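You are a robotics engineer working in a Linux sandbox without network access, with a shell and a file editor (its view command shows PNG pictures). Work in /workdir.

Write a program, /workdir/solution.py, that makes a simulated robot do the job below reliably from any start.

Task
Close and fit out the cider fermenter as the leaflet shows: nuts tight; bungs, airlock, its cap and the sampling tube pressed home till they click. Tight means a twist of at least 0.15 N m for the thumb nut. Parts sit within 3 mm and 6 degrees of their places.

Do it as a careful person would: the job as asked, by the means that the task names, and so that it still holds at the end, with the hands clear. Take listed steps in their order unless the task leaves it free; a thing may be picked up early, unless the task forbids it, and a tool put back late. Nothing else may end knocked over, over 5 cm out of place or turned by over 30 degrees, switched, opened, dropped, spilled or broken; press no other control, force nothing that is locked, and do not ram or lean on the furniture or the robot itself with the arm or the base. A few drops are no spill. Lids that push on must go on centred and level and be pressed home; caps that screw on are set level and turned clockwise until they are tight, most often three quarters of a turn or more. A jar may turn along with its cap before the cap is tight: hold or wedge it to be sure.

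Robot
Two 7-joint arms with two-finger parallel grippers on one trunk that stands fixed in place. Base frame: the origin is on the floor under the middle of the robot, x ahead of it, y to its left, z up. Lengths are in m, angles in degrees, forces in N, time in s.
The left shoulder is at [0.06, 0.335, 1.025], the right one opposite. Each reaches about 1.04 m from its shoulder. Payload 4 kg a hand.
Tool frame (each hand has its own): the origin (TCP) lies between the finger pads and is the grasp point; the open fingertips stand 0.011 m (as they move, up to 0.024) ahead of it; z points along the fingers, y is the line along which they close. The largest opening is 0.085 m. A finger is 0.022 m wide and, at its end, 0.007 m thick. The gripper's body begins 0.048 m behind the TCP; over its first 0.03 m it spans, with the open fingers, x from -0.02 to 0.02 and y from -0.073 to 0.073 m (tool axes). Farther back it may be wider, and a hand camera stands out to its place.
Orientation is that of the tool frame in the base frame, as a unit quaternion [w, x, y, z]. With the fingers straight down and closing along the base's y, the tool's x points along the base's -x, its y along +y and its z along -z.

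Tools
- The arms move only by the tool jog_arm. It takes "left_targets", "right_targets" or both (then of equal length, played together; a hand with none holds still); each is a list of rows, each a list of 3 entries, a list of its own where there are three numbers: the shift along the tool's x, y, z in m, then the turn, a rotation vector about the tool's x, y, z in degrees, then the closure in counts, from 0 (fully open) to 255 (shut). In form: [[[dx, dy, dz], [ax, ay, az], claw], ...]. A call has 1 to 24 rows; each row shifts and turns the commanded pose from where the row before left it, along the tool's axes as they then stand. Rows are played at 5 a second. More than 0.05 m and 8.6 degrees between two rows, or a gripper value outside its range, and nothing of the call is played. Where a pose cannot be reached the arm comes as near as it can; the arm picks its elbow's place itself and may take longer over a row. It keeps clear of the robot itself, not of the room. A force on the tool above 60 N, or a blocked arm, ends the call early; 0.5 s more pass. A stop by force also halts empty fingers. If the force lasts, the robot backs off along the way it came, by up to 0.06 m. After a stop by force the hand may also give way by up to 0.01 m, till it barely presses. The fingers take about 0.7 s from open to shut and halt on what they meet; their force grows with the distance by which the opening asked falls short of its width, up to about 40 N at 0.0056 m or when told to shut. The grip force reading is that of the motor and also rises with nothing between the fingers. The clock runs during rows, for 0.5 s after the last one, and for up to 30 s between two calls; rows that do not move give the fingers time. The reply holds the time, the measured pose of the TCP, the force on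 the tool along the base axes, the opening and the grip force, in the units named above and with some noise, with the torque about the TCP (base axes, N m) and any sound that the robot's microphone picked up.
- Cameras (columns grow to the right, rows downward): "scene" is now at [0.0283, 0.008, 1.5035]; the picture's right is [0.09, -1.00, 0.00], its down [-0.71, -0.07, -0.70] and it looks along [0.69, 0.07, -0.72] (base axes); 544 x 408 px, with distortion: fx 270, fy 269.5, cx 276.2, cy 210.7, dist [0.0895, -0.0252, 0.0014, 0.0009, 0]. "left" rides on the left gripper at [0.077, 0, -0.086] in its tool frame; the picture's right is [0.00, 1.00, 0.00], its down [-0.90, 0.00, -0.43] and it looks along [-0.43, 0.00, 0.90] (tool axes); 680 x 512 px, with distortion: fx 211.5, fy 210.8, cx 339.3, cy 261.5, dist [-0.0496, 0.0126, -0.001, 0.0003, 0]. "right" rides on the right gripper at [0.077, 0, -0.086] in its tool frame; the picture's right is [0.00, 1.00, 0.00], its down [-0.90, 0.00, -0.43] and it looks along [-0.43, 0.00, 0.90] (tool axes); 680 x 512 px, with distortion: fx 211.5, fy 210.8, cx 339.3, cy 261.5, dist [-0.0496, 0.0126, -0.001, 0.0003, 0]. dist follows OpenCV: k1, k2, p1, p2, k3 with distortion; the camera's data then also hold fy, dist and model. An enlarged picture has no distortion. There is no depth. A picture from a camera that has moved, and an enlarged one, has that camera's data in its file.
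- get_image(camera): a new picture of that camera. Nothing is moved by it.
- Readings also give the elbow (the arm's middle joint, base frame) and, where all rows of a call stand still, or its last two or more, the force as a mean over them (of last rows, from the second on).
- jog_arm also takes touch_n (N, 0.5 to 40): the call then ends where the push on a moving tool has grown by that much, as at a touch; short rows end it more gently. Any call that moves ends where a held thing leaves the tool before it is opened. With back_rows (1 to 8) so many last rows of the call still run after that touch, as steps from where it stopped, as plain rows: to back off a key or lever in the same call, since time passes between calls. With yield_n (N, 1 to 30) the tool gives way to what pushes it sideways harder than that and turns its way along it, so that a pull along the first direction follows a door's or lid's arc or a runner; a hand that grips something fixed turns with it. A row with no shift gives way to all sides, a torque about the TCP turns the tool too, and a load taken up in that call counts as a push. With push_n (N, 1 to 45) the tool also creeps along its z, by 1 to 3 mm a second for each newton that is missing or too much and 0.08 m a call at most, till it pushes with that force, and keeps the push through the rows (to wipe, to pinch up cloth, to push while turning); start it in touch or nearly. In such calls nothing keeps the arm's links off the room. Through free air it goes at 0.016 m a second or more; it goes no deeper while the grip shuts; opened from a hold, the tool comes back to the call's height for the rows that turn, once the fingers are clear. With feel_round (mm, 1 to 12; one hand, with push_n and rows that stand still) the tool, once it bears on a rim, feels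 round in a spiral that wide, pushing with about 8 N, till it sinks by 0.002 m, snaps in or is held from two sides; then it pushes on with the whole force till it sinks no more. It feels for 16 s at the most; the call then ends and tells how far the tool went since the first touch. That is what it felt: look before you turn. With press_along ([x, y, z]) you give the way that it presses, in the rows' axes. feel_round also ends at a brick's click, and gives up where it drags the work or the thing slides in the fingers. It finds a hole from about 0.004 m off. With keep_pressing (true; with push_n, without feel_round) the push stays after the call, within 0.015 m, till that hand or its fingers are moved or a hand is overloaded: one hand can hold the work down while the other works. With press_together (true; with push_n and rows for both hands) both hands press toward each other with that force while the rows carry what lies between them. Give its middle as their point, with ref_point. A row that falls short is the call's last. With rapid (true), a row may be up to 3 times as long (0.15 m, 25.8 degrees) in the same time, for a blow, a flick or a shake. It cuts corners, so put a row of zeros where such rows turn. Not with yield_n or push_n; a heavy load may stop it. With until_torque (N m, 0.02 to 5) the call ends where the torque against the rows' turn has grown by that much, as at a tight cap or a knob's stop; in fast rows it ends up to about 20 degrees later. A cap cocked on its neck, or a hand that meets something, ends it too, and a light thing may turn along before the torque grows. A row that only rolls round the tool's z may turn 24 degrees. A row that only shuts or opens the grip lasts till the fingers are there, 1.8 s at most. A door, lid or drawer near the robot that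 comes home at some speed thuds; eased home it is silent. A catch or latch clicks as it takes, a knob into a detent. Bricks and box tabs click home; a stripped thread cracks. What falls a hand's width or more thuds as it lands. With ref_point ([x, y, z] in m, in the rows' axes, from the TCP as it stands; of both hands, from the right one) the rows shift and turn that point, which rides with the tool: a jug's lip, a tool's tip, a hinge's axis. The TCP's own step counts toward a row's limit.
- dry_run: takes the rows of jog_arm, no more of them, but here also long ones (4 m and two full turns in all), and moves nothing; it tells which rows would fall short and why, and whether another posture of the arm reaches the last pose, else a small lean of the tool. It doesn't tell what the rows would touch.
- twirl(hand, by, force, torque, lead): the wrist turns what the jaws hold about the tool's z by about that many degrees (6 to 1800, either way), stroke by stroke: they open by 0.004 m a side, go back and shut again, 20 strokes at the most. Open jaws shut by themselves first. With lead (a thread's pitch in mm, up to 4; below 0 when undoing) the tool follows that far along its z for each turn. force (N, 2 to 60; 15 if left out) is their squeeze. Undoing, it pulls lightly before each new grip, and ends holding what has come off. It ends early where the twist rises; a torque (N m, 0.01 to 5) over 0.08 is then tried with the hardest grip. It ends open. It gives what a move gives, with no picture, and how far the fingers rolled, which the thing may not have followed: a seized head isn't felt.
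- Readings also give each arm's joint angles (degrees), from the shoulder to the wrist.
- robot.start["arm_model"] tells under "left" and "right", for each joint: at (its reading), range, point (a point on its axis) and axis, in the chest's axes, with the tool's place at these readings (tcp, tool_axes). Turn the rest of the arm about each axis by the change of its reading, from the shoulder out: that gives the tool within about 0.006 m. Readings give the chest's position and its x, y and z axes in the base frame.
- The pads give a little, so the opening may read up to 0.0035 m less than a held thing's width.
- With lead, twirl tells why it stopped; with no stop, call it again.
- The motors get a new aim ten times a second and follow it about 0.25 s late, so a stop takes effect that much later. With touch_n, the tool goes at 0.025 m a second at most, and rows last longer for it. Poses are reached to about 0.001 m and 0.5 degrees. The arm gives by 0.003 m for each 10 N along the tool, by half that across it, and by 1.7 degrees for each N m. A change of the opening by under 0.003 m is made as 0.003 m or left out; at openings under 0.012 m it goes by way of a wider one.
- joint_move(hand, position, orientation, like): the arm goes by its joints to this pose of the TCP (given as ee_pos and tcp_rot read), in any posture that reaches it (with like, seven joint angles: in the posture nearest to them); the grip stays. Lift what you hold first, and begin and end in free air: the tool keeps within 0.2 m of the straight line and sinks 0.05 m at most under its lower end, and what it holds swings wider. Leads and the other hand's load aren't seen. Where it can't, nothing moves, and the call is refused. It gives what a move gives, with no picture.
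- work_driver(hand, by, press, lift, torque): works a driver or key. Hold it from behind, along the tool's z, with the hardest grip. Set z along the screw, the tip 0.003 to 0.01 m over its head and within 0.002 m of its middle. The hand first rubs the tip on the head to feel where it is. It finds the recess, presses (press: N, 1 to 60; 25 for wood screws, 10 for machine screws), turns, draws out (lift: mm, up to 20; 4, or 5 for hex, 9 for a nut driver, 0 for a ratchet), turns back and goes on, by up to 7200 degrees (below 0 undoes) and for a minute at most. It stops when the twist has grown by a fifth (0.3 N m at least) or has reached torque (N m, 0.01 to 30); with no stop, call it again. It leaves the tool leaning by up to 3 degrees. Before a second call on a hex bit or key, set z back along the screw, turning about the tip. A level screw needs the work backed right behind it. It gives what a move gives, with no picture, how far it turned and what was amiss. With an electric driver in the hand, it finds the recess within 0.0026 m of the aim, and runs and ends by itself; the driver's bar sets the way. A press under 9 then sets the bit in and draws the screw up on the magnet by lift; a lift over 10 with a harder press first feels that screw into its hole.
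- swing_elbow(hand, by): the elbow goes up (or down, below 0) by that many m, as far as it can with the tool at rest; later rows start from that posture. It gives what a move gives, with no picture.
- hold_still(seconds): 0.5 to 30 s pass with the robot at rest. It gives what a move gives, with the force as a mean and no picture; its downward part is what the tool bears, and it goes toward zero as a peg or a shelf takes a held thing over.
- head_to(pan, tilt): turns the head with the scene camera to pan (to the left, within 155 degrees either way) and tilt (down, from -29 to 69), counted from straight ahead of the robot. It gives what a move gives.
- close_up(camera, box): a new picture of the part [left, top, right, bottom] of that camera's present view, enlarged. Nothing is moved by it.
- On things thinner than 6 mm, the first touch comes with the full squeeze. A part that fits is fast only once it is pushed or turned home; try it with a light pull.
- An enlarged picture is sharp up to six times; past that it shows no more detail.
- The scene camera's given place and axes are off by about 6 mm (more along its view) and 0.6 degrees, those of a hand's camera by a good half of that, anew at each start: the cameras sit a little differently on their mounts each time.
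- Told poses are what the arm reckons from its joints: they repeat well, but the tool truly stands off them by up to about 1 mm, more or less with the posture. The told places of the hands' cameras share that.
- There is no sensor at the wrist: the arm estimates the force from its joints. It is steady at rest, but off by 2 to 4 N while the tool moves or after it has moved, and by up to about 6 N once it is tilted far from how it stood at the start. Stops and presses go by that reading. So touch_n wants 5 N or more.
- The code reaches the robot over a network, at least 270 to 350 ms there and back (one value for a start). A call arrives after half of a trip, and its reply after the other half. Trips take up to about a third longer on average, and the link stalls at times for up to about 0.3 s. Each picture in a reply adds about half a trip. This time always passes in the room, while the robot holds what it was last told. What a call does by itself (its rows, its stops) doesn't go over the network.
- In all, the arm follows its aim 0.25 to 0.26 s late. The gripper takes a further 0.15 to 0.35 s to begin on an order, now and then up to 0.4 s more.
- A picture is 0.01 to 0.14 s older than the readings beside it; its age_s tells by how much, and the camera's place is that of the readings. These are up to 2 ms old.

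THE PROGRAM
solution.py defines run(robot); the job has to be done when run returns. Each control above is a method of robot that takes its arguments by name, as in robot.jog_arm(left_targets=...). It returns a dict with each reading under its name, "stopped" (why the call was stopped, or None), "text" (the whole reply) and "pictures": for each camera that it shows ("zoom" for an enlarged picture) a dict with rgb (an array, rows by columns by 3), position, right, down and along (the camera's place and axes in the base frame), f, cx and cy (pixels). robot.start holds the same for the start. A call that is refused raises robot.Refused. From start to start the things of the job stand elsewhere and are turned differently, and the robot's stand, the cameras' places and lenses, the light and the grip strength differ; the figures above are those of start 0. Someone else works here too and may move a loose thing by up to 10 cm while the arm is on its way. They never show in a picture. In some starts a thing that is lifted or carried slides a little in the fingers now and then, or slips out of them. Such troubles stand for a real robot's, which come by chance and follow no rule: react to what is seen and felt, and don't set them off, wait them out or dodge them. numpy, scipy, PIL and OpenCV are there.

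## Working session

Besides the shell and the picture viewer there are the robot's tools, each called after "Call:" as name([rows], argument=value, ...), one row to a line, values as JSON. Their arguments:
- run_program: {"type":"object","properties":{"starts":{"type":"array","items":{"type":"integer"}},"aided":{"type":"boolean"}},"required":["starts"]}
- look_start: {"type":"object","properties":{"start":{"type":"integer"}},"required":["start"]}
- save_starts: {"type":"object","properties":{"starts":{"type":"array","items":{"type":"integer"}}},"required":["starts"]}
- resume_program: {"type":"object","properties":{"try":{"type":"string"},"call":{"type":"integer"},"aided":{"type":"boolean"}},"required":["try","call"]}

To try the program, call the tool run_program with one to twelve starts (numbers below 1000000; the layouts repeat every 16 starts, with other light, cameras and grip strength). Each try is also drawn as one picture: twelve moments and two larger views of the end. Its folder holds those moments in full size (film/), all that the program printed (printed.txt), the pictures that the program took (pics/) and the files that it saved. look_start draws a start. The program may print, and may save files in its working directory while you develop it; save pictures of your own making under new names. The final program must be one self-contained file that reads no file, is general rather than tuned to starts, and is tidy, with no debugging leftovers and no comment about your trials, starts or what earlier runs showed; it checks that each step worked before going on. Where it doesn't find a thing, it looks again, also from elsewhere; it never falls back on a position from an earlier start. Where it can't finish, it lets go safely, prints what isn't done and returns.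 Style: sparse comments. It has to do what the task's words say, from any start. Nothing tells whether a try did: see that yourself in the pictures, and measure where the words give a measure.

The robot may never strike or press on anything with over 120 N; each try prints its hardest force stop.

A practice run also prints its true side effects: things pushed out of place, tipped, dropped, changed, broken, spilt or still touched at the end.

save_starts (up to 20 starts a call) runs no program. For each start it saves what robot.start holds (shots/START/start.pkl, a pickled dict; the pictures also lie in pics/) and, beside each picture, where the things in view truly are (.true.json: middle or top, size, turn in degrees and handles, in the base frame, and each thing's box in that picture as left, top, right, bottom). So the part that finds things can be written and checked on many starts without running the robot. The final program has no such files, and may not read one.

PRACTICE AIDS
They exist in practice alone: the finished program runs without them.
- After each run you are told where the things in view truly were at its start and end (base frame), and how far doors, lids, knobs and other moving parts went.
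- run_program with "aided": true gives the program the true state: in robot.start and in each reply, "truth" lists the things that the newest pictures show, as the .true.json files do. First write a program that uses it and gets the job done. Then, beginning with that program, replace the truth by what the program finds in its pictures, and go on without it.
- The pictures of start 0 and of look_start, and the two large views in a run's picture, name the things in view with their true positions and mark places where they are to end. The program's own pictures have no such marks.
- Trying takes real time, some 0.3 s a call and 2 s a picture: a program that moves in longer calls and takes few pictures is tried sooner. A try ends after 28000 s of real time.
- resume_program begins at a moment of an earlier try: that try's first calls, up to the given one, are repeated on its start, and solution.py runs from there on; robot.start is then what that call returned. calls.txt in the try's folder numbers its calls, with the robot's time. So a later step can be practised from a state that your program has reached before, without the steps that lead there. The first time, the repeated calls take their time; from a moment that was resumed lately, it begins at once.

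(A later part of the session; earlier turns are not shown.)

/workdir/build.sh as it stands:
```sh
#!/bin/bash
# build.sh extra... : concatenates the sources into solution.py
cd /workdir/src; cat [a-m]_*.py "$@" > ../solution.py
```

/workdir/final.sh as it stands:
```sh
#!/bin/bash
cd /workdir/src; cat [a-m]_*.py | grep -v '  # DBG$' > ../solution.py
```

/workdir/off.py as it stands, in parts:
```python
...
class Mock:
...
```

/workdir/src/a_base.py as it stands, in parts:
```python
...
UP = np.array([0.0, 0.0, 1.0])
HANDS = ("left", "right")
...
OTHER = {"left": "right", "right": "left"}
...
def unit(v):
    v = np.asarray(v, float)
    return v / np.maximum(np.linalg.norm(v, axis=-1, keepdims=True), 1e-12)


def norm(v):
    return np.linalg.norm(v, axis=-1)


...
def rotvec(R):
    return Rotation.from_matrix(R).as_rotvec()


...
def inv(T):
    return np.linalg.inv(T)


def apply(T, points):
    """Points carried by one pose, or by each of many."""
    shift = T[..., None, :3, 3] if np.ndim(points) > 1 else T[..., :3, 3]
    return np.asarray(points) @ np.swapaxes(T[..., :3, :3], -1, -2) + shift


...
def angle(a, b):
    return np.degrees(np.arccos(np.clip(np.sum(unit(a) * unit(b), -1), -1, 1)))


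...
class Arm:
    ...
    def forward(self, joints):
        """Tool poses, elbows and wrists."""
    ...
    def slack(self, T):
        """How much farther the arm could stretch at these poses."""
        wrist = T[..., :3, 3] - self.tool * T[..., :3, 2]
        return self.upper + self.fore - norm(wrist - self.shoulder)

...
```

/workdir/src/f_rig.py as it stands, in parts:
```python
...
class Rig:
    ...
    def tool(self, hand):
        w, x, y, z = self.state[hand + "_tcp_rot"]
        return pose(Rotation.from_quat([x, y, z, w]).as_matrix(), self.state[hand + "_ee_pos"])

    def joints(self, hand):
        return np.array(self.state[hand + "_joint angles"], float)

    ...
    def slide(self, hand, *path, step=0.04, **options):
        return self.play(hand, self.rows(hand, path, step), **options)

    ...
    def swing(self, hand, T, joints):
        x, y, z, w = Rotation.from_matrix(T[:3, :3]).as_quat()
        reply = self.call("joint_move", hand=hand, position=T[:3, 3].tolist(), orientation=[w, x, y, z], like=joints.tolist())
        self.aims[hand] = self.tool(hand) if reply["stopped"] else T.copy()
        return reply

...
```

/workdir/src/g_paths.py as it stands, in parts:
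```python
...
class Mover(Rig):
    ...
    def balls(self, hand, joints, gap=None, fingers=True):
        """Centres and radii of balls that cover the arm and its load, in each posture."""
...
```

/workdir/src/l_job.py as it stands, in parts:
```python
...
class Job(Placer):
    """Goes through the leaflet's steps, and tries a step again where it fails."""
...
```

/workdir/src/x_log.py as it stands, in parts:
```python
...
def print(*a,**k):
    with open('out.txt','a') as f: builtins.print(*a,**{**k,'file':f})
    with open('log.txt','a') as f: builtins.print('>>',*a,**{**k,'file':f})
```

Call:
run_program(starts=[50,52,62,83,87,90,91,85], aided=true)

```text
start 50: the program ran to its end; ended at 1670 s after 640 calls; force stops 0; side effects: none; picture: runs/028_start50/film.png
truly, at the start (base frame, m): cider fermenter middle [0.68, -0.015, 0.828], turned -76.0 degrees; seal ring middle [0.814, -0.378, 0.754], turned -31.0 degrees; fermenter lid middle [0.751, 0.336, 0.771], turned -87.0 degrees; airlock bell middle [0.632, -0.346, 0.767], turned -174.0 degrees; thermometer middle [0.904, -0.285, 0.798], turned -151.0 degrees; thumb nut middle [0.516, 0.272, 0.749], turned -58.0 degrees; thumb nut middle [0.574, 0.154, 0.749], turned 80.0 degrees; red bung middle [0.607, 0.433, 0.764], turned -87.0 degrees; blue bung middle [0.61, 0.381, 0.764], turned -87.0 degrees; yellow bung middle [0.698, 0.48, 0.753], turned -133.0 degrees; airlock body middle [0.835, -0.253, 0.763], turned -31.0 degrees; airlock cap middle [0.56, -0.347, 0.762], turned -54.0 degrees; sampling tube middle [0.686, -0.199, 0.81], turned -91.0 degrees
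truly, at the end (base frame, m): cider fermenter middle [0.679, -0.015, 0.828], turned -76.0 degrees; seal ring middle [0.668, -0.016, 0.89], turned -47.0 degrees; fermenter lid middle [0.682, -0.014, 0.904], turned -76.0 degrees; airlock bell middle [0.699, -0.01, 0.964], turned -159.0 degrees; thermometer middle [0.646, 0.005, 0.89], turned 31.0 degrees; thumb nut middle [0.648, 0.063, 0.912], turned -93.0 degrees; thumb nut middle [0.687, -0.098, 0.912], turned 21.0 degrees; red bung middle [0.698, -0.01, 0.913], turned -117.0 degrees; blue bung middle [0.647, 0.005, 0.914], turned -99.0 degrees; yellow bung middle [0.659, -0.047, 0.913], turned -162.0 degrees; airlock body middle [0.698, -0.01, 0.94], turned 160.0 degrees; airlock cap middle [0.698, -0.01, 0.975], turned -71.0 degrees; sampling tube middle [0.66, -0.047, 0.897], turned -93.0 degrees; lid board middle [0.707, 0.333, 0.752], turned -87.0 degrees
fitted 12 troubles 1 [] t 1669.4 cpu 176

start 52: the program ran to its end; ended at 1610 s after 614 calls; force stops 0; side effects: none; picture: runs/028_start52/film.png
truly, at the start (base frame, m): cider fermenter middle [0.706, 0.022, 0.828], turned -90.0 degrees; seal ring middle [0.809, -0.425, 0.754], turned -126.0 degrees; fermenter lid middle [0.752, 0.336, 0.771], turned -90.0 degrees; airlock bell middle [0.637, -0.374, 0.767], turned -111.0 degrees; thermometer middle [0.844, -0.281, 0.76], turned -24.0 degrees; thumb nut middle [0.519, 0.215, 0.749], turned 135.0 degrees; thumb nut middle [0.69, 0.159, 0.749], turned 111.0 degrees; red bung middle [0.612, 0.44, 0.764], turned -90.0 degrees; blue bung middle [0.613, 0.388, 0.764], turned -90.0 degrees; yellow bung middle [0.549, 0.306, 0.753], turned 37.0 degrees; airlock body middle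 [0.58, 0.105, 0.756], turned -153.0 degrees; airlock cap middle [0.587, -0.324, 0.762], turned 80.0 degrees; sampling tube middle [0.721, -0.214, 0.81], turned -96.0 degrees
truly, at the end (base frame, m): cider fermenter middle [0.705, 0.02, 0.828], turned -90.0 degrees; seal ring middle [0.693, 0.02, 0.89], turned -109.0 degrees; fermenter lid middle [0.707, 0.019, 0.904], turned -90.0 degrees; airlock bell middle [0.723, 0.019, 0.964], turned -127.0 degrees; thermometer middle [0.678, 0.047, 0.89], turned -139.0 degrees; thumb nut middle [0.693, -0.063, 0.912], turned 67.0 degrees; thumb nut middle [0.694, 0.103, 0.912], turned -137.0 degrees; red bung middle [0.724, 0.019, 0.913], turned -98.0 degrees; blue bung middle [0.678, 0.047, 0.913], turned -98.0 degrees; yellow bung middle [0.677, -0.007, 0.913], turned 37.0 degrees; airlock body middle [0.724, 0.019, 0.94], turned 104.0 degrees; airlock cap middle [0.724, 0.019, 0.975], turned 64.0 degrees; sampling tube middle [0.677, -0.007, 0.897], turned -73.0 degrees; lid board middle [0.708, 0.336, 0.752], turned -90.0 degrees
fitted 12 troubles 1 [] t 1609.5 cpu 166

start 62: the program ran to its end; ended at 1918 s after 718 calls; force stops 0; side effects: none; picture: runs/028_start62/film.png
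truly, at the start (base frame, m): cider fermenter middle [0.69, 0.145, 0.828], turned -91.0 degrees; seal ring middle [0.83, -0.278, 0.754], turned 120.0 degrees; fermenter lid middle [0.751, 0.426, 0.771], turned -94.0 degrees; airlock bell middle [0.511, -0.228, 0.757], turned -25.0 degrees; thermometer middle [0.925, -0.136, 0.751], turned 1.0 degrees; thumb nut middle [0.659, 0.302, 0.759], turned 102.0 degrees; thumb nut middle [0.575, 0.288, 0.752], turned 37.0 degrees; red bung middle [0.619, 0.541, 0.764], turned -94.0 degrees; blue bung middle [0.615, 0.489, 0.764], turned -94.0 degrees; yellow bung middle [0.518, 0.55, 0.753], turned 100.0 degrees; airlock body middle [0.675, -0.03, 0.756], turned 37.0 degrees; airlock cap middle [0.595, -0.268, 0.762], turned -118.0 degrees; sampling tube middle [0.72, -0.12, 0.81], turned -99.0 degrees; lid board middle [0.707, 0.429, 0.752], turned -94.0 degrees
truly, at the end (base frame, m): cider fermenter middle [0.69, 0.145, 0.828], turned -91.0 degrees; seal ring middle [0.679, 0.146, 0.89], turned -164.0 degrees; fermenter lid middle [0.693, 0.144, 0.904], turned -91.0 degrees; airlock bell middle [0.709, 0.145, 0.964], turned 40.0 degrees; thermometer middle [0.663, 0.172, 0.89], turned 164.0 degrees; thumb nut middle [0.677, 0.062, 0.912], turned -130.0 degrees; thumb nut middle [0.68, 0.228, 0.912], turned 96.0 degrees; red bung middle [0.709, 0.144, 0.913], turned -106.0 degrees; blue bung middle [0.663, 0.172, 0.913], turned -130.0 degrees; yellow bung middle [0.662, 0.118, 0.913], turned 72.0 degrees; airlock body middle [0.709, 0.144, 0.94], turned -166.0 degrees; airlock cap middle [0.709, 0.144, 0.975], turned -85.0 degrees; sampling tube middle [0.662, 0.118, 0.897], turned -84.0 degrees; lid board middle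 [0.707, 0.429, 0.752], turned -94.0 degrees
fitted 12 troubles 5 [] t 1917.5 cpu 210

start 83: the program ran to its end; ended at 1578 s after 579 calls; force stops 0; side effects: none; picture: runs/028_start83/film.png
truly, at the start (base frame, m): cider fermenter middle [0.665, 0.078, 0.828], turned -84.0 degrees; seal ring middle [0.812, -0.285, 0.754], turned 66.0 degrees; fermenter lid middle [0.744, 0.375, 0.771], turned -90.0 degrees; airlock bell middle [0.624, -0.249, 0.767], turned -110.0 degrees; thermometer middle [0.727, -0.146, 0.756], turned -162.0 degrees; thumb nut middle [0.815, 0.202, 0.749], turned 143.0 degrees; thumb nut middle [0.521, 0.191, 0.749], turned 28.0 degrees; red bung middle [0.605, 0.48, 0.764], turned -90.0 degrees; blue bung middle [0.605, 0.428, 0.764], turned -90.0 degrees; yellow bung middle [0.548, 0.541, 0.753], turned -120.0 degrees; airlock body middle [0.84, -0.066, 0.756], turned 88.0 degrees; airlock cap middle [0.608, -0.377, 0.762], turned 57.0 degrees; sampling tube middle [0.66, -0.172, 0.81], turned -86.0 degrees; lid board middle [0.7, 0.375, 0.752], turned -90.0 degrees
truly, at the end (base frame, m): cider fermenter middle [0.665, 0.078, 0.828], turned -84.0 degrees; seal ring middle [0.652, 0.077, 0.89], turned 163.0 degrees; fermenter lid middle [0.666, 0.078, 0.904], turned -84.0 degrees; airlock bell middle [0.685, 0.08, 0.964], turned -118.0 degrees; thermometer middle [0.633, 0.102, 0.89], turned 106.0 degrees; thumb nut middle [0.643, 0.159, 0.912], turned 95.0 degrees; thumb nut middle [0.662, -0.006, 0.912], turned -31.0 degrees; red bung middle [0.683, 0.08, 0.913], turned -113.0 degrees; blue bung middle [0.634, 0.102, 0.913], turned -113.0 degrees; yellow bung middle [0.64, 0.048, 0.913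], turned -151.0 degrees; airlock body middle [0.683, 0.08, 0.94], turned -99.0 degrees; airlock cap middle [0.683, 0.08, 0.975], turned 50.0 degrees; sampling tube middle [0.64, 0.048, 0.897], turned -79.0 degrees; lid board middle [0.7, 0.375, 0.752], turned -90.0 degrees
fitted 12 troubles 1 [] t 1577.3 cpu 166

start 87: the program ran to its end; ended at 1590 s after 599 calls; force stops 0; side effects: none; picture: runs/028_start87/film.png
truly, at the start (base frame, m): cider fermenter middle [0.676, 0.001, 0.828], turned -108.0 degrees; seal ring middle [0.822, -0.328, 0.754], turned -103.0 degrees; fermenter lid middle [0.772, 0.336, 0.771], turned -88.0 degrees; airlock bell middle [0.565, -0.293, 0.767], turned -141.0 degrees; thermometer middle [0.831, -0.225, 0.761], turned -22.0 degrees; thumb nut middle [0.514, 0.066, 0.749], turned 106.0 degrees; thumb nut middle [0.558, 0.164, 0.749], turned -61.0 degrees; red bung middle [0.629, 0.437, 0.764], turned -88.0 degrees; blue bung middle [0.631, 0.385, 0.764], turned -88.0 degrees; yellow bung middle [0.586, 0.511, 0.753], turned 147.0 degrees; airlock body middle [0.579, -0.217, 0.766], turned 56.0 degrees; airlock cap middle [0.618, -0.339, 0.762], turned -95.0 degrees; sampling tube middle [0.678, -0.183, 0.81], turned -86.0 degrees; airlock board middle [0.686, -0.278, 0.78], turned -86.0 degrees
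truly, at the end (base frame, m): cider fermenter middle [0.675, 0.002, 0.828], turned -108.0 degrees; seal ring middle [0.664, 0.006, 0.89], turned -122.0 degrees; fermenter lid middle [0.677, 0.0, 0.904], turned -108.0 degrees; airlock bell middle [0.693, -0.004, 0.964], turned -113.0 degrees; thermometer middle [0.657, 0.035, 0.89], turned 82.0 degrees; thumb nut middle [0.638, -0.074, 0.912], turned 29.0 degrees; thumb nut middle [0.69, 0.084, 0.912], turned -86.0 degrees; red bung middle [0.693, -0.005, 0.913], turned -101.0 degrees; blue bung middle [0.658, 0.035, 0.913], turned -101.0 degrees; yellow bung middle [0.641, -0.016, 0.913], turned 124.0 degrees; airlock body middle [0.693, -0.005, 0.94], turned -24.0 degrees; airlock cap middle [0.693, -0.005, 0.975], turned -83.0 degrees; sampling tube middle [0.641, -0.016, 0.897], turned -75.0 degrees
fitted 12 troubles 0 [] t 1589.9 cpu 196

start 90: the program ran to its end; ended at 1606 s after 598 calls; force stops 0; side effects: none; picture: runs/028_start90/film.png
truly, at the start (base frame, m): cider fermenter middle [0.66, 0.02, 0.828], turned -90.0 degrees; seal ring middle [0.824, -0.283, 0.754], turned -100.0 degrees; fermenter lid middle [0.776, 0.343, 0.771], turned -89.0 degrees; airlock bell middle [0.554, -0.326, 0.749], turned 107.0 degrees; thermometer middle [0.516, -0.065, 0.798], turned -57.0 degrees; thumb nut middle [0.63, 0.163, 0.749], turned -15.0 degrees; thumb nut middle [0.743, 0.161, 0.749], turned 143.0 degrees; red bung middle [0.634, 0.444, 0.764], turned -89.0 degrees; blue bung middle [0.636, 0.392, 0.764], turned -89.0 degrees; yellow bung middle [0.534, 0.296, 0.753], turned -137.0 degrees; airlock body middle [0.541, 0.031, 0.756], turned -72.0 degrees; airlock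 cap middle [0.727, -0.438, 0.758], turned 97.0 degrees; sampling tube middle [0.68, -0.196, 0.81], turned -71.0 degrees
truly, at the end (base frame, m): cider fermenter middle [0.66, 0.02, 0.828], turned -90.0 degrees; seal ring middle [0.647, 0.02, 0.89], turned -128.0 degrees; fermenter lid middle [0.662, 0.02, 0.904], turned -90.0 degrees; airlock bell middle [0.679, 0.021, 0.964], turned -21.0 degrees; thermometer middle [0.631, 0.047, 0.89], turned -62.0 degrees; thumb nut middle [0.648, -0.063, 0.912], turned 145.0 degrees; thumb nut middle [0.647, 0.103, 0.912], turned 103.0 degrees; red bung middle [0.679, 0.021, 0.913], turned -97.0 degrees; blue bung middle [0.632, 0.047, 0.913], turned -96.0 degrees; yellow bung middle [0.632, -0.007, 0.913], turned -157.0 degrees; airlock body middle [0.679, 0.021, 0.94], turned -134.0 degrees; airlock cap middle [0.679, 0.021, 0.975], turned 148.0 degrees; sampling tube middle [0.632, -0.007, 0.897], turned -71.0 degrees
fitted 12 troubles 0 [] t 1605.5 cpu 157

start 91: the program ran to its end; ended at 1550 s after 597 calls; force stops 0; side effects: none; picture: runs/028_start91/film.png
truly, at the start (base frame, m): cider fermenter middle [0.702, -0.005, 0.828], turned -90.0 degrees; seal ring middle [0.781, -0.324, 0.754], turned 85.0 degrees; fermenter lid middle [0.75, 0.338, 0.771], turned -89.0 degrees; airlock bell middle [0.606, -0.36, 0.767], turned -55.0 degrees; thermometer middle [0.731, -0.199, 0.761], turned -29.0 degrees; thumb nut middle [0.758, 0.154, 0.749], turned -140.0 degrees; thumb nut middle [0.674, 0.192, 0.753], turned -19.0 degrees; red bung middle [0.609, 0.441, 0.764], turned -89.0 degrees; blue bung middle [0.61, 0.389, 0.764], turned -89.0 degrees; yellow bung middle [0.545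, 0.351, 0.753], turned 180.0 degrees; airlock body middle [0.624, -0.238, 0.766], turned -85.0 degrees; airlock cap middle [0.586, -0.436, 0.76], turned -100.0 degrees; sampling tube middle [0.672, -0.193, 0.81], turned -86.0 degrees; airlock board middle [0.678, -0.288, 0.78], turned -86.0 degrees
truly, at the end (base frame, m): cider fermenter middle [0.701, -0.005, 0.828], turned -90.0 degrees; seal ring middle [0.689, -0.004, 0.89], turned 145.0 degrees; fermenter lid middle [0.704, -0.005, 0.904], turned -90.0 degrees; airlock bell middle [0.721, -0.004, 0.964], turned -24.0 degrees; thermometer middle [0.674, 0.022, 0.89], turned 92.0 degrees; thumb nut middle [0.689, 0.078, 0.912], turned -161.0 degrees; thumb nut middle [0.69, -0.088, 0.912], turned 86.0 degrees; red bung middle [0.72, -0.005, 0.913], turned -98.0 degrees; blue bung middle [0.674, 0.022, 0.913], turned -97.0 degrees; yellow bung middle [0.674, -0.032, 0.913], turned 172.0 degrees; airlock body middle [0.72, -0.005, 0.94], turned -123.0 degrees; airlock cap middle [0.72, -0.005, 0.975], turned -40.0 degrees; sampling tube middle [0.674, -0.031, 0.897], turned -87.0 degrees; lid board middle [0.705, 0.338, 0.752], turned -89.0 degrees
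fitted 12 troubles 1 [] t 1549.5 cpu 201

start 85: the program ran to its end; ended at 1781 s after 686 calls; force stops 0; side effects: none; picture: runs/028_start85/film.png
truly, at the start (base frame, m): cider fermenter middle [0.668, 0.11, 0.828], turned -92.0 degrees; seal ring middle [0.809, -0.214, 0.754], turned -177.0 degrees; fermenter lid middle [0.775, 0.407, 0.771], turned -97.0 degrees; airlock bell middle [0.746, -0.335, 0.757], turned -105.0 degrees; thermometer middle [0.638, 0.007, 0.798], turned 37.0 degrees; thumb nut middle [0.605, 0.275, 0.749], turned -21.0 degrees; thumb nut middle [0.724, 0.261, 0.751], turned 179.0 degrees; red bung middle [0.651, 0.529, 0.764], turned -97.0 degrees; blue bung middle [0.644, 0.478, 0.764], turned -97.0 degrees; yellow bung middle [0.535, 0.549, 0.753], turned 33.0 degrees; airlock body middle [0.755, -0.04, 0.766], turned -119.0 degrees; airlock cap middle [0.553, -0.265, 0.762], turned 100.0 degrees; sampling tube middle [0.702, -0.061, 0.81], turned -95.0 degrees; airlock board middle [0.694, -0.156, 0.78], turned -95.0 degrees; lid board middle [0.731, 0.413, 0.752], turned -97.0 degrees
truly, at the end (base frame, m): cider fermenter middle [0.669, 0.111, 0.828], turned -92.0 degrees; seal ring middle [0.657, 0.113, 0.89], turned -152.0 degrees; fermenter lid middle [0.671, 0.11, 0.904], turned -92.0 degrees; airlock bell middle [0.689, 0.111, 0.964], turned -91.0 degrees; thermometer middle [0.642, 0.139, 0.89], turned -157.0 degrees; thumb nut middle [0.66, 0.194, 0.912], turned 101.0 degrees; thumb nut middle [0.654, 0.028, 0.912], turned -167.0 degrees; red bung middle [0.688, 0.11, 0.913], turned -144.0 degrees; blue bung middle [0.643, 0.138, 0.913], turned -145.0 degrees; yellow bung middle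 [0.641, 0.085, 0.913], turned -9.0 degrees; airlock body middle [0.688, 0.11, 0.94], turned -118.0 degrees; airlock cap middle [0.688, 0.11, 0.975], turned 128.0 degrees; sampling tube middle [0.641, 0.085, 0.897], turned -59.0 degrees; lid board middle [0.731, 0.413, 0.752], turned -97.0 degrees
fitted 12 troubles 3 [] t 1781.2 cpu 188
```

```bash
cd /workdir; for s in 50 52 62 83 87 90 91 85; do echo "=== $s $(grep -v '^>>' runs/028_start$s/log.txt | grep -oE 'heard: [^;]*|stopped: [^;]*' | sed -E 's/[0-9.]+/N/g; s/ +$//' | cut -c1-60 | sort | uniq -c | sort -rn | tr -s ' ' | tr '\n' '|')"; grep -A1 -E "^Trouble|GIVING" runs/028_start$s/out.txt | grep -v '^--' | cut -c1-170; done; cat runs/028_start*/log.txt | grep REFUSED | sed 's/REFUSED joint_move joint_move was refused: //; s/\.0//g' | cut -c1-200 | head -30
```

```text
=== 50  6 heard: snap| 2 stopped: the twist at the wrist rose to the torque asked for|
Trouble: no clear way for the right arm.
      at travel:1278 < pass_over:2064 < w:2635 < take:1983 < fetch:1993 < install:2451 NoWay call 506
=== 52  6 heard: snap| 2 stopped: the twist at the wrist rose to the torque asked for|
Trouble: no clear way for the left arm.
      at travel:1278 < stand_off:1885 < bring:2201 < install:2455 NoWay call 159
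=== 62  6 heard: snap| 2 stopped: the twist at the wrist rose to the torque asked for|
Trouble: no clear way for the right arm.
      at travel:1278 < pass_over:2064 < w:2635 < take:1983 < fetch:1993 < install:2451 NoWay call 172
Trouble: the airlock body slipped out of the fingers.
      at check_load:1974 < lift_out:1970 < take:1982 < fetch:1993 < install:2451 Trouble call 398
Trouble: no clear way for the left arm.
      at travel:1278 < pass_over:2064 < w:2635 < take:1983 < fetch:1993 < install:2451 NoWay call 431
Trouble: no clear way for the left arm.
      at travel:1278 < pass_over:2064 < w:2635 < install:2453 NoWay call 432
Trouble: no clear way for the left arm.
      at travel:1278 < pass_over:2064 < w:2635 < install:2453 NoWay call 433
=== 83  6 heard: snap| 2 stopped: the twist at the wrist rose to the torque asked for|
Trouble: the seal ring slipped out of the fingers.
      at check_load:1974 < lift_out:1970 < take:1982 < fetch:1993 < install:2451 Trouble call 64
=== 87  6 heard: snap| 2 stopped: the twist at the wrist rose to the torque asked for|
=== 90  6 heard: snap| 2 stopped: the twist at the wrist rose to the torque asked for|
=== 91  6 heard: snap| 2 stopped: the twist at the wrist rose to the torque asked for|
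Trouble: no clear way for the right arm.
      at travel:1278 < stand_off:1885 < bring:2201 < install:2455 NoWay call 205
=== 85  6 heard: snap| 2 stopped: the twist at the wrist rose to the torque asked for|
Trouble: the first nut is not where it was.
      at close_in:1906 < seize:1919 < w:2635 < take:1979 < fetch:1993 < install:2451 Trouble call 163
Trouble: no clear way for the left arm.
      at travel:1278 < stand_off:1885 < bring:2201 < install:2455 NoWay call 230
Trouble: no clear way for the left arm.
      at travel:1278 < stand_off:1885 < bring:2201 < install:2455 NoWay call 231
it found no way there; nothing moved right from [-49, 33, -37, 81, -41, 56, 36] to [-28, 71, -15, 109, -94, 96, 91] other [-16, 73, -33, 42, -50, 83, 23]
it found no way there; nothing moved right from [-40, 51, -22, 94, -69, 79, 65] to [-28, 71, -15, 109, -94, 96, 91] other [-16, 73, -33, 42, -50, 83, 23]
it found no way there; nothing moved right from [-40, 51, -22, 94, -69, 79, 65] to [-30, 69, -18, 109, -92, 95, 87] other [-16, 73, -33, 42, -50, 83, 23]
it found no way there; nothing moved right from [-38, 54, -18, 95, -73, 82, 71] to [-28, 71, -15, 109, -94, 96, 91] other [-16, 73, -33, 42, -50, 83, 23]
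it found no way there; nothing moved right from [-38, 54, -18, 95, -73, 82, 71] to [-33, 76, -14, 88, -72, 96, 46] other [-16, 73, -33, 42, -50, 83, 23]
it found no way there; nothing moved left from [-6, 54, -17, 70, -8, 56, -90] to [14, 54, -14, 42, 34, 87, 58] other [-43, 46, -69, 100, 3, 24, 54]
it found no way there; nothing moved left from [-6, 54, -17, 70, -8, 56, -90] to [13, 56, -14, 36, 29, 88, 48] other [-43, 46, -69, 100, 3, 24, 54]
it found no way there; nothing moved left from [-6, 54, -17, 70, -8, 56, -90] to [6, 52, -17, 36, 30, 93, 52] other [-43, 46, -69, 100, 3, 24, 54]
it found no way there; nothing moved left from [-6, 54, -17, 70, -8, 56, -90] to [7, 50, -19, 40, 32, 90, 29] other [-43, 46, -69, 100, 3, 24, 54]
it found no way there; nothing moved right from [-7, 62, -19, 35, -10, 61, 59] to [-17, 44, -21, 84, -40, 53, -73] other [-22, 71, -33, 45, -45, 93, 20]
it found no way there; nothing moved right from [48, 77, -16, 10, 20, 80, 76] to [29, 61, -17, 31, -26, 71, 43] other [-97, 23, -77, 97, 0, 50, 41]
it found no way there; nothing moved right from [48, 77, -16, 10, 20, 80, 76] to [21, 48, -22, 52, -29, 57, 19] other [-97, 23, -77, 97, 0, 50, 41]
it found no way there; nothing moved right from [45, 76, -23, 7, 13, 87, 76] to [-1, 45, -21, 70, -56, 64, 13] other [-97, 23, -77, 97, 0, 50, 41]
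it found no way there; nothing moved right from [33, 69, -28, 14, 5, 80, 62] to [-8, 48, -20, 108, -91, 51, -26] other [-97, 23, -77, 97, 0, 50, 41]
it found no way there; nothing moved right from [6, 82, -46, 16, 46, 46, 86] to [-3, 55, -30, 42, -27, 81, -62] other [2, 35, -20, 66, 7, 60, 11]
it found no way there; nothing moved right from [4, 63, -16, 34, -22, 63, 54] to [5, 60, -17, 44, -47, 75, -85] other [-97, 23, -77, 97, 0, 50, 41]
it found no way there; nothing moved right from [4, 63, -16, 34, -22, 63, 54] to [5, 61, -17, 40, -42, 75, -78] other [-97, 23, -77, 97, 0, 50, 41]
it found no way there; nothing moved left from [4, 74, -13, 15, 14, 97, -74] to [24, 63, -10, 26, 49, 95, 28] other [-97, 23, -77, 97, -0, 50, 42]
it found no way there; nothing moved left from [4, 74, -13, 15, 14, 97, -74] to [19, 62, -11, 20, 38, 97, -1] other [-97, 23, -77, 97, -0, 50, 42]
it found no way there; nothing moved left from [4, 74, -13, 15, 14, 97, -74] to [16, 62, -14, 25, 43, 98, -8] other [-97, 23, -77, 97, -0, 50, 42]
it found no way there; nothing moved left from [12, 63, -12, 10, 18, 93, -47] to [43, 62, -16, 32, 57, 101, 74] other [-97, 23, -77, 97, -0, 50, 42]
it found no way there; nothing moved left from [12, 63, -12, 10, 18, 93, -47] to [43, 62, -16, 32, 57, 101, 74] other [-97, 23, -77, 97, -0, 50, 42]
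it found no way there; nothing moved left from [12, 63, -12, 10, 18, 93, -47] to [28, 61, -15, 26, 46, 99, 25] other [-97, 23, -77, 97, -0, 50, 42]
it found no way there; nothing moved left from [12, 63, -12, 10, 18, 93, -47] to [28, 61, -13, 13, 31, 99, 12] other [-97, 23, -77, 97, -0, 50, 42]
it found no way there; nothing moved left from [12, 63, -12, 10, 18, 93, -47] to [37, 62, -14, 23, 53, 100, 55] other [-97, 23, -77, 97, -0, 50, 42]
it found no way there; nothing moved left from [12, 63, -12, 10, 18, 93, -47] to [-15, 61, -17, 68, -43, 35, -88] other [-97, 23, -77, 97, -0, 50, 42]
it found no way there; nothing moved left from [12, 63, -12, 10, 18, 93, -47] to [-14, 60, -14, 66, -38, 38, -87] other [-97, 23, -77, 97, -0, 50, 42]
it found no way there; nothing moved left from [12, 63, -12, 10, 18, 93, -47] to [-2, 60, -14, 44, -19, 56, -72] other [-97, 23, -77, 97, -0, 50, 42]
it found no way there; nothing moved left from [-18, 44, -18, 119, 78, -23, -3] to [6, 40, -12, 82, 67, 23, 19] other [-97, 23, -77, 97, -0, 50, 42]
it found no way there; nothing moved left from [-67, 71, -30, 78, -45, 87, -18] to [-57, 82, -28, 78, -60, 99, -35] other [14, 65, -34, 53, -52, 51, 61]
```

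```bash
cd /workdir && cat > t_ref.py <<'EOF'
from off import *
import re
g=Job(Mock(0)); g.table=0.74
rows=[]
for f in sorted(glob.glob('runs/028_start*/log.txt')):
    last={}; gf={h:0 for h in HANDS}; gap={h:.085 for h in HANDS}; n=0
    for l in open(f):
        m=re.match(r'#(\d+) (\w+) (left|right) .* q=(\[.*?\]).* gap=([0-9.]+) gf=([0-9.]+)',l)
        if m:
            h=m[3]; q=np.array(eval(m[4]),float); n=int(m[1])
            if m[2]=='joint_move' and len(last)==2: rows.append((0,f[5:16],n,h,last[h],q,last[OTHER[h]],gf[h],gap[h]))
            last[h]=q; gf[h]=float(m[6]); gap[h]=float(m[5])
        m=re.match(r'REFUSED.* (left|right) from (\[.*?\]) to (\[.*?\]) other (\[.*?\])',l)
        if m: rows.append((1,f[5:16],n,m[1],*[np.array(eval(m[k])) for k in (2,3,4)],gf[m[1]],gap[m[1]]))
out=[]
for ref,f,n,h,a,b,o,force,gap in rows:
    Q=np.linspace(a,b,21); T,e,w=g.arms[h].forward(Q); p=T[:,:3,3]
    dev=norm(p-np.linspace(p[0],p[-1],21)).max(); sink=min(p[0,2],p[-1,2])-p[:,2].min()
    C,r=g.balls(h,Q,gap); O,s=g.balls(OTHER[h],o[None],0.085)
    apart=(cdist(C.reshape(-1,3),O[0]).reshape(21,len(r),-1)-r[:,None]-s).min()
    trunk=(np.maximum(C[...,0]-0.15,np.abs(C[...,1])-0.2)-r).min()
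    low=(C[...,2]-r)[C[...,0]>0.45].min(initial=2)-0.74
    turn=np.degrees(norm(rotvec(T[0,:3,:3].T@T[-1,:3,:3])))
    tl=angle(T[:,:3,2],-UP)
    out.append((ref,force>10,dev,sink,apart,trunk,low,turn,np.abs(b-a).max(),tl.max()-max(tl[0],tl[-1]),p[0,2]-.74,p[-1,2]-.74,g.arms[h].slack(T[0]),g.arms[h].slack(T[-1])))
    if ref: print(f,n,h[0],'load' if force>10 else 'free',np.round(out[-1][2:],3))
O=np.array(out,float)
print('dev sink apart trunk low turn dq tiltover z0 z1 slack0 slack1')
for load in (0,1):
    A=O[(O[:,0]==0)&(O[:,1]==load)][:,2:]; print(load,len(A)); print(np.percentile(A,[0,2,50,98,100],axis=0).round(3))
EOF
./py t_ref.py
```

```text
028_start50 504 r load [ 0.065  0.     0.282  0.179  0.082 64.118 55.     0.     0.374  0.224  0.172  0.3  ]
028_start50 505 r load [ 0.015  0.     0.286  0.187  0.074 30.06  26.     0.     0.284  0.224  0.228  0.3  ]
028_start50 505 r load [ 0.014  0.     0.282  0.193  0.085 31.4   23.     0.     0.284  0.25   0.228  0.3  ]
028_start50 506 r load [ 0.011  0.     0.286  0.187  0.079 27.263 21.     0.     0.266  0.224  0.232  0.3  ]
028_start50 506 r load [ 0.004  0.     0.335  0.201  0.043 43.611 25.     0.     0.266  0.166  0.232  0.201]
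028_start52 159 l load [  0.025   0.      0.214   0.053   0.049 175.12  148.      0.      0.076   0.219   0.13    0.048]
028_start52 159 l load [  0.02    0.      0.225   0.059   0.049 162.354 138.      0.      0.076   0.218   0.13    0.035]
028_start52 159 l load [  0.021   0.      0.279   0.054   0.049 159.376 142.      0.      0.076   0.265   0.13    0.035]
028_start52 159 l load [  0.021   0.      0.276   0.052   0.049 141.763 119.      0.      0.076   0.269   0.13    0.043]
028_start52 467 r load [  0.009   0.002   0.297   0.102   0.162 161.889 132.      0.      0.198   0.193   0.033   0.184]
028_start62 170 r load [ 0.021  0.     0.171  0.02   0.065 70.418 46.     0.     0.098  0.261  0.003  0.026]
028_start62 170 r load [ 0.02   0.     0.171  0.02   0.065 99.248 57.     0.     0.098  0.322  0.003  0.073]
028_start62 171 r load [  0.026   0.      0.164   0.028   0.097 129.765  69.      0.      0.128   0.332   0.001   0.13 ]
028_start62 172 r load [  0.071   0.      0.22    0.053   0.113 161.551  96.      1.491   0.209   0.186   0.005   0.295]
028_start62 572 r load [  0.035   0.      0.089   0.078   0.062 174.805 148.      0.      0.091   0.317   0.007   0.048]
028_start83 384 r load [  0.011   0.      0.432   0.073   0.18  151.467 139.      0.      0.208   0.273   0.031   0.052]
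028_start83 384 r load [  0.008   0.      0.458   0.075   0.18  140.979 132.      0.      0.208   0.263   0.031   0.043]
028_start85 229 l load [  0.017   0.      0.489   0.061   0.07  122.852 102.      0.      0.1     0.247   0.006   0.018]
028_start85 229 l load [ 0.008  0.     0.556  0.066  0.07  87.198 73.     0.     0.1    0.254  0.006  0.011]
028_start85 229 l load [ 0.009  0.     0.575  0.069  0.07  80.852 66.     0.     0.1    0.236  0.006  0.017]
028_start85 230 l load [  0.023   0.011   0.257   0.018   0.201 161.671 121.      0.      0.271   0.247   0.003   0.028]
028_start85 230 l load [  0.023   0.011   0.257   0.018   0.201 161.671 121.      0.      0.271   0.247   0.003   0.028]
028_start85 230 l load [ 0.012  0.003  0.437  0.05   0.212 96.437 72.     0.     0.271  0.25   0.003  0.018]
028_start85 230 l load [ 0.004  0.     0.468  0.05   0.241 74.635 59.     0.     0.271  0.286  0.003  0.005]
028_start85 230 l load [  0.016   0.013   0.343   0.033   0.224 131.627 102.      0.      0.271   0.277   0.003   0.014]
028_start85 230 l load [  0.053   0.      0.642   0.075   0.059 107.039  61.      0.      0.271   0.083   0.003   0.123]
028_start85 230 l load [ 0.046  0.     0.642  0.075  0.058 99.446 56.     0.     0.271  0.085  0.003  0.116]
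028_start85 230 l load [ 0.019  0.     0.642  0.075  0.139 57.125 37.     0.     0.271  0.172  0.003  0.052]
028_start90 379 l load [ 0.05   0.     0.63   0.058  0.035 50.552 46.     0.     0.065  0.243  0.351  0.176]
028_start90 506 l free [ 0.006  0.     0.139  0.285  0.033 36.738 17.     0.     0.176  0.198  0.16   0.16 ]
028_start91 204 r load [ 0.014  0.     0.234  0.036  0.046 97.239 64.     0.     0.079  0.329  0.031  0.037]
028_start91 204 r load [ 0.008  0.     0.229  0.036  0.046 79.562 59.     0.     0.079  0.294  0.031  0.025]
028_start91 204 r load [  0.015   0.      0.234   0.036   0.046 106.552  71.      0.      0.079   0.33    0.031   0.052]
028_start91 205 r load [  0.023   0.      0.387   0.034   0.216 121.959  79.      0.      0.335   0.242   0.033   0.081]
028_start91 205 r load [  0.023   0.      0.387   0.034   0.216 121.959  79.      0.      0.335   0.242   0.033   0.081]
dev sink apart trunk low turn dq tiltover z0 z1 slack0 slack1
0 1205
[[  0.      0.      0.01   -0.003   0.025   0.334   1.      0.      0.057   0.054   0.005   0.005]
 [  0.001   0.      0.039   0.02    0.036   6.456   7.      0.      0.078   0.075   0.012   0.012]
 [  0.021   0.      0.221   0.081   0.192  52.037  38.      0.      0.263   0.259   0.119   0.13 ]
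 [  0.105   0.024   0.688   0.189   0.281 123.474 108.92    0.829   0.359   0.361   0.33    0.335]
 [  0.134   0.031   0.816   0.284   0.338 172.151 166.      9.494   0.547   0.547   0.41    0.41 ]]
1 235
[[  0.      0.      0.032   0.003   0.036   1.183   3.      0.      0.065   0.065   0.001   0.001]
 [  0.001   0.      0.063   0.019   0.044   3.178   4.      0.      0.076   0.102   0.007   0.014]
 [  0.01    0.      0.305   0.041   0.137  19.722  25.      0.      0.189   0.259   0.076   0.046]
 [  0.072   0.015   0.678   0.155   0.312 116.71  101.28    0.      0.378   0.388   0.304   0.235]
 [  0.132   0.025   0.756   0.212   0.34  148.015 139.      2.786   0.523   0.523   0.361   0.351]]
```

```bash
cd /workdir && cat >> t_ref.py <<'EOF'
print('---')
res=[]
for ref,f,n,h,a,b,o,force,gap in rows:
    if force<=10: continue
    Q=np.linspace(a,b,41); T,e,w=g.arms[h].forward(Q)
    P=apply(T[0],UP*0.012); X=np.array([apply(inv(t),P) for t in T])
    move=X[-1]-X[0]; first=unit(X[2]-X[0])
    turn=np.degrees(norm(rotvec(T[0,:3,:3].T@T[-1,:3,:3])))
    tl=angle(T[:,:3,2],T[0,:3,2]).max()
    res.append((ref,gap,turn,tl,norm(T[-1,:3,3]-T[0,:3,3]),*first,np.abs(b-a).max(),n,int(f[-2:])))
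R=np.array(res)
print('ref gap turn tilt dist firstdir dq')
print(R[R[:,0]==1].round(2))
A=R[R[:,0]==0]; print(A[np.argsort(-A[:,2])[:40]].round(2))
EOF
./py t_ref.py | sed -n '/---/,$p'
```

```text
---
ref gap turn tilt dist firstdir dq
[[  1.     0.    64.12  54.92   0.25   0.77   0.07  -0.63  55.   504.    50.  ]
 [  1.     0.    30.06  27.12   0.1    0.62  -0.09  -0.78  26.   505.    50.  ]
 [  1.     0.    31.4   27.99   0.08   0.63   0.05  -0.78  23.   505.    50.  ]
 [  1.     0.    27.26  23.75   0.09   0.61  -0.05  -0.79  21.   506.    50.  ]
 [  1.     0.    43.61  16.81   0.11   0.48  -0.86  -0.17  25.   506.    50.  ]
 [  1.     0.03 175.12  42.45   0.16  -0.05  -0.37   0.93 148.   159.    52.  ]
 [  1.     0.03 162.35  36.94   0.16   0.06  -0.68   0.73 138.   159.    52.  ]
 [  1.     0.03 159.38  36.62   0.22  -0.19  -0.4    0.89 142.   159.    52.  ]
 [  1.     0.03 141.76  37.12   0.21  -0.03  -0.36   0.93 119.   159.    52.  ]
 [  1.     0.   161.89  22.56   0.23   0.31   0.95   0.04 132.   467.    52.  ]
 [  1.     0.03  70.42  40.36   0.16  -0.32  -0.03   0.95  46.   170.    62.  ]
 [  1.     0.03  99.25  42.77   0.23  -0.07  -0.26   0.96  57.   170.    62.  ]
 [  1.     0.03 129.76  50.71   0.31   0.51   0.05   0.86  69.   171.    62.  ]
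 [  1.     0.03 161.55  43.21   0.24   0.27   0.93  -0.24  96.   172.    62.  ]
 [  1.     0.   174.81  56.     0.39  -0.68   0.35   0.64 148.   572.    62.  ]
 [  1.     0.03 151.47  29.64   0.18  -0.04   0.99  -0.13 139.   384.    83.  ]
 [  1.     0.03 140.98  25.09   0.15  -0.07   0.99  -0.11 132.   384.    83.  ]
 [  1.     0.03 122.85  40.54   0.16   0.31  -0.05   0.95 102.   229.    85.  ]
 [  1.     0.03  87.2   28.65   0.16   0.18  -0.15   0.97  73.   229.    85.  ]
 [  1.     0.03  80.85  30.28   0.14  -0.01   0.21   0.98  66.   229.    85.  ]
 [  1.     0.03 161.67  35.36   0.24   0.9   -0.39  -0.18 121.   230.    85.  ]
 [  1.     0.03 161.67  35.36   0.24   0.9   -0.39  -0.18 121.   230.    85.  ]
 [  1.     0.03  96.44  26.8    0.11   0.97  -0.05  -0.24  72.   230.    85.  ]
 [  1.     0.03  74.63   9.56   0.15   0.8   -0.56   0.22  59.   230.    85.  ]
 [  1.     0.03 131.63  30.95   0.17   0.92  -0.39  -0.08 102.   230.    85.  ]
 [  1.     0.03 107.04  39.77   0.19   0.21  -0.22  -0.95  61.   230.    85.  ]
 [  1.     0.03  99.45  35.92   0.2    0.14  -0.16  -0.98  56.   230.    85.  ]
 [  1.     0.03  57.12  32.51   0.11   0.22  -0.44  -0.87  37.   230.    85.  ]
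 [  1.     0.03  50.55  40.82   0.3    0.11   0.97  -0.23  46.   379.    90.  ]
 [  1.     0.03  97.24  25.6    0.3    0.17  -0.66   0.73  64.   204.    91.  ]
 [  1.     0.03  79.56  21.92   0.22  -0.17  -0.36   0.91  59.   204.    91.  ]
 [  1.     0.03 106.55  31.93   0.27   0.21  -0.44   0.87  71.   204.    91.  ]
 [  1.     0.03 121.96  24.74   0.22   0.43  -0.89  -0.13  79.   205.    91.  ]
 [  1.     0.03 121.96  24.74   0.22   0.43  -0.89  -0.13  79.   205.    91.  ]]
[[  0.     0.04 148.02  99.37   0.38  -0.35   0.33  -0.88  70.   518.    90.  ]
 [  0.     0.03 145.58  44.25   0.44   0.61  -0.59   0.53  60.   175.    62.  ]
 [  0.     0.   137.64  24.35   0.21   0.89   0.41  -0.19 104.   469.    52.  ]
 [  0.     0.03 134.73  33.37   0.13  -0.17  -0.74   0.65 110.   161.    52.  ]
 [  0.     0.03 124.3    2.88   0.27  -0.25  -0.95   0.17 100.   232.    62.  ]
 [  0.     0.   113.14  51.63   0.19   0.13  -0.99  -0.09  76.   575.    85.  ]
 [  0.     0.01 113.1   35.8    0.4    0.82  -0.49  -0.28 139.   437.    62.  ]
 [  0.     0.04 110.57  13.4    0.17   0.93   0.29   0.21  64.   527.    50.  ]
 [  0.     0.03 103.64  46.5    0.49   0.05  -0.73  -0.68 104.   205.    90.  ]
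 [  0.     0.03 101.17  27.88   0.42   0.59   0.77  -0.26  61.   458.    62.  ]
 [  0.     0.02  97.93  60.43   0.19  -0.95  -0.26  -0.19  84.   420.    85.  ]
 [  0.     0.02  97.91  51.77   0.44  -0.95   0.13   0.27  83.   421.    90.  ]
 [  0.     0.04  96.48  38.4    0.31  -0.82  -0.34  -0.46  53.   506.    91.  ]
 [  0.     0.03  94.91  60.34   0.13  -0.41   0.6   -0.68  62.   385.    50.  ]
 [  0.     0.03  90.81  17.89   0.11   0.96   0.25  -0.1   82.   386.    83.  ]
 [  0.     0.01  88.19  32.72   0.47  -0.44   0.9    0.03  77.   365.    50.  ]
 [  0.     0.03  81.18  30.18   0.12   0.3    0.02  -0.95  44.   234.    85.  ]
 [  0.     0.04  79.61  54.78   0.3    0.65   0.75  -0.12 107.   595.    85.  ]
 [  0.     0.03  79.27   5.22   0.16  -0.51  -0.64   0.58  67.   162.    52.  ]
 [  0.     0.    78.63  33.02   0.11   0.86   0.24  -0.44  61.   575.    62.  ]
 [  0.     0.03  76.95  17.4    0.3    0.16  -0.64   0.75  52.   205.    91.  ]
 [  0.     0.03  75.64  19.91   0.17  -0.33  -0.67   0.66  66.   231.    62.  ]
 [  0.     0.01  75.18  20.17   0.39  -0.48   0.71   0.52  50.   117.    83.  ]
 [  0.     0.    74.81  31.76   0.15   0.1    0.89  -0.44  61.   574.    62.  ]
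 [  0.     0.03  67.35  21.42   0.04   0.26  -0.95  -0.19  43.   208.    91.  ]
 [  0.     0.04  66.9   36.53   0.09  -0.38   0.92  -0.12  39.   528.    50.  ]
 [  0.     0.04  66.87  55.97   0.4    0.93   0.33  -0.17  63.   498.    83.  ]
 [  0.     0.02  65.78  18.83   0.23  -0.37  -0.77  -0.53  59.   640.    85.  ]
 [  0.     0.    64.8   64.8    0.35  -0.7    0.64  -0.32  69.   498.    90.  ]
 [  0.     0.03  64.51  17.31   0.21  -0.12  -0.55   0.83  55.   361.    52.  ]
 [  0.     0.02  64.2   22.86   0.35   0.03   0.87   0.49  61.   641.    85.  ]
 [  0.     0.03  64.16  25.6    0.14  -0.86  -0.22  -0.46  61.   362.    52.  ]
 [  0.     0.03  63.86  17.73   0.36   0.23  -0.96  -0.19  41.   386.    50.  ]
 [  0.     0.03  63.07  29.88   0.32  -0.52   0.86   0.02  79.   382.    90.  ]
 [  0.     0.03  62.59  13.59   0.1   -0.59   0.79  -0.15  57.   385.    83.  ]
 [  0.     0.03  60.14  55.8    0.15   0.37  -0.1   -0.93  39.   225.    90.  ]
 [  0.     0.03  58.73  23.21   0.21  -0.13  -0.95   0.29  53.   443.    85.  ]
 [  0.     0.02  58.56  10.34   0.46   0.33   0.75   0.58  30.   499.    62.  ]
 [  0.     0.03  57.57   6.22   0.28   0.2    0.89  -0.41  35.   459.    62.  ]
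 [  0.     0.02  57.38   8.57   0.11   0.2   -0.68  -0.7   35.   421.    85.  ]]
```

```bash
cd /workdir && ./lg 028_start85 226 236 200 | sed 's/REFUSED joint_move joint_move was refused: it found no way there; nothing moved/REF/; s/\.0,/,/g'; cat > src/x_t7.py <<'EOF'
def main(g,res):
    h='left'; arm=g.arms[h]; q0=g.joints(h); T0=g.tool(h)
    def go(q):
        try: g.swing(h,arm.forward(q)[0],np.array(q,float)); return True
        except Refusal as e: return False
    def back():
        try: g.swing(h,T0,q0); return 'back'
        except Refusal:
            g.aims[h]=g.tool(h)
            g.slide(h,*arm.forward(np.linspace(g.joints(h),q0,12))[0][1:]); return f'jogged back {np.round(g.joints(h)-q0)}'
    for d in ([0,0,0,0,0,0,15],[0,0,0,0,0,0,30],[0,0,0,0,0,0,60],[0,0,0,0,0,0,120],[0,0,0,0,0,0,-60],[15,0,0,0,0,0,0],[0,-8,0,0,0,0,0],[0,-15,0,30,0,0,0],[0,0,0,0,15,0,0],[16,-2,-3,16,28,6,0],[16,-2,-3,16,28,6,30],[16,-2,-3,16,28,6,72]):
        ok=go(q0+d); builtins.print(d,ok,np.round(g.joints(h)-q0-d) if ok else '',back() if ok else '')
    goal=np.array([43,62,-16,32,57,101,74.])
    for k in range(1,7): builtins.print(k,go(q0+(goal-q0)*k/6),np.round(g.joints(h)),g.gap(h))
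EOF
./build.sh x_log.py x_dev.py x_t7.py
```

```text
#226 jog left {'touch_n': 7} rows=9 t=680.0 p=[0.7246, 0.2528, 0.773] q=[4, 71, -14, 35, 15, 81, -79] F=[-0.8, -0.2, -0.1] gap=0.0372 | 
#227 jog left {} rows=2 t=681.8 p=[0.7247, 0.2527, 0.7727] q=[4, 71, -14, 35, 15, 81, -79] F=[-0.5, -0.6, -1.8] gap=0.0252 | 
>>    seize left ('second nut', 0.0252) # 227
#228 jog left {} rows=2 t=683.0 p=[0.7251, 0.2529, 0.7863] q=[4, 70, -14, 34, 15, 82, -79] F=[0, -0.6, -2.8] gap=0.0252 | 
#229 jog left {} rows=4 t=685.4 p=[0.7468, 0.2739, 0.8397] q=[4, 74, -13, 15, 14, 97, -74] F=[-0.1, 0.4, -2.5] gap=0.0252 | 
>> second nut left 0.0252 lean 6 685.4
REFUSED jm joint_move was refused: it found no way there; nothing moved left from [4, 74, -13, 15, 14, 97, -74.0] to [24, 63, -10, 26, 49, 95, 28.0] other [-97, 23, -77, 
REFUSED jm joint_move was refused: it found no way there; nothing moved left from [4, 74, -13, 15, 14, 97, -74.0] to [19, 62, -11, 20, 38, 97, -1.0] other [-97, 23, -77, 
REFUSED jm joint_move was refused: it found no way there; nothing moved left from [4, 74, -13, 15, 14, 97, -74.0] to [16, 62, -14, 25, 43, 98, -8.0] other [-97, 23, -77, 
#230 jm left {to [0.796, 0.198, 1.016], } rows=0 t=689.8 p=[0.7961, 0.1985, 1.016] q=[12, 63, -12, 10, 18, 93, -47] F=[0.2, 1.2, -0.8] gap=0.0252 | 
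REFUSED jm joint_move was refused: it found no way there; nothing moved left from [12, 63, -12, 10, 18, 93, -47.0] to [43, 62, -16, 32, 57, 101, 74.0] other [-97, 23, -77.0
>> Trouble: no clear way for the left arm.
>>       at travel:1278 < stand_off:1885 < bring:2201 < install:2455 NoWay call 230
>> == checkpoint trouble: call 230 t=689.8 cpu=98
#231 hold_still  {'seconds': 1.0}
>> second nut left 0.0252 lean 16 692.0
REFUSED jm joint_move was refused: it found no way there; nothing moved left from [12, 63, -12, 10, 18, 93, -47.0] to [43, 62, -16, 32, 57, 101, 74.0] other [-97, 23, -77.0
REFUSED jm joint_move was refused: it found no way there; nothing moved left from [12, 63, -12, 10, 18, 93, -47.0] to [28, 61, -15, 26, 46, 99, 25.0] other [-97, 23, -77,
REFUSED jm joint_move was refused: it found no way there; nothing moved left from [12, 63, -12, 10, 18, 93, -47.0] to [28, 61, -13, 13, 31, 99, 12.0] other [-97, 23, -77,
REFUSED jm joint_move was refused: it found no way there; nothing moved left from [12, 63, -12, 10, 18, 93, -47.0] to [37, 62, -14, 23, 53, 100, 55.0] other [-97, 23, -77.0
>> Trouble: no clear way for the left arm.
>>       at travel:1278 < stand_off:1885 < bring:2201 < install:2455 NoWay call 231
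>> == checkpoint trouble: call 231 t=692.0 cpu=98
#232 hold_still  {'seconds': 1.0}
REFUSED jm joint_move was refused: it found no way there; nothing moved left from [12, 63, -12, 10, 18, 93, -47.0] to [-15, 61, -17, 68, -43, 35, -88.0] other [-97, 23, -77
REFUSED jm joint_move was refused: it found no way there; nothing moved left from [12, 63, -12, 10, 18, 93, -47.0] to [-14, 60, -14, 66, -38, 38, -87.0] other [-97, 23, -77
REFUSED jm joint_move was refused: it found no way there; nothing moved left from [12, 63, -12, 10, 18, 93, -47.0] to [-2, 60, -14, 44, -19, 56, -72.0] other [-97, 23, -77.
#233 jm left {to [0.817, 0.214, 0.935], } rows=0 t=698.5 p=[0.8166, 0.2142, 0.9352] q=[4, 63, -9, 25, 1, 78, -63] F=[0.6, 1, -0.1] gap=0.0252 | 
#234 jm left {to [0.809, 0.236, 0.82], } rows=0 t=703.5 p=[0.8087, 0.2365, 0.8195] q=[-15, 62, -17, 67, -43, 35, -88] F=[-0.5, 0.1, 1.8] gap=0.0252 | 
#235 jog left {} rows=4 t=705.1 p=[0.8084, 0.2365, 0.7896] q=[-16, 65, -18, 67, -44, 33, -85] F=[-0.3, 2.6, 3.5] gap=0.0248 | 
#236 jog left {'touch_n': 6} rows=11 t=708.1 p=[0.8089, 0.2359, 0.7686] q=[-16, 67, -19, 67, -44, 32, -83] F=[0.4, 2.9, 3.6] gap=0.0248 | 
```

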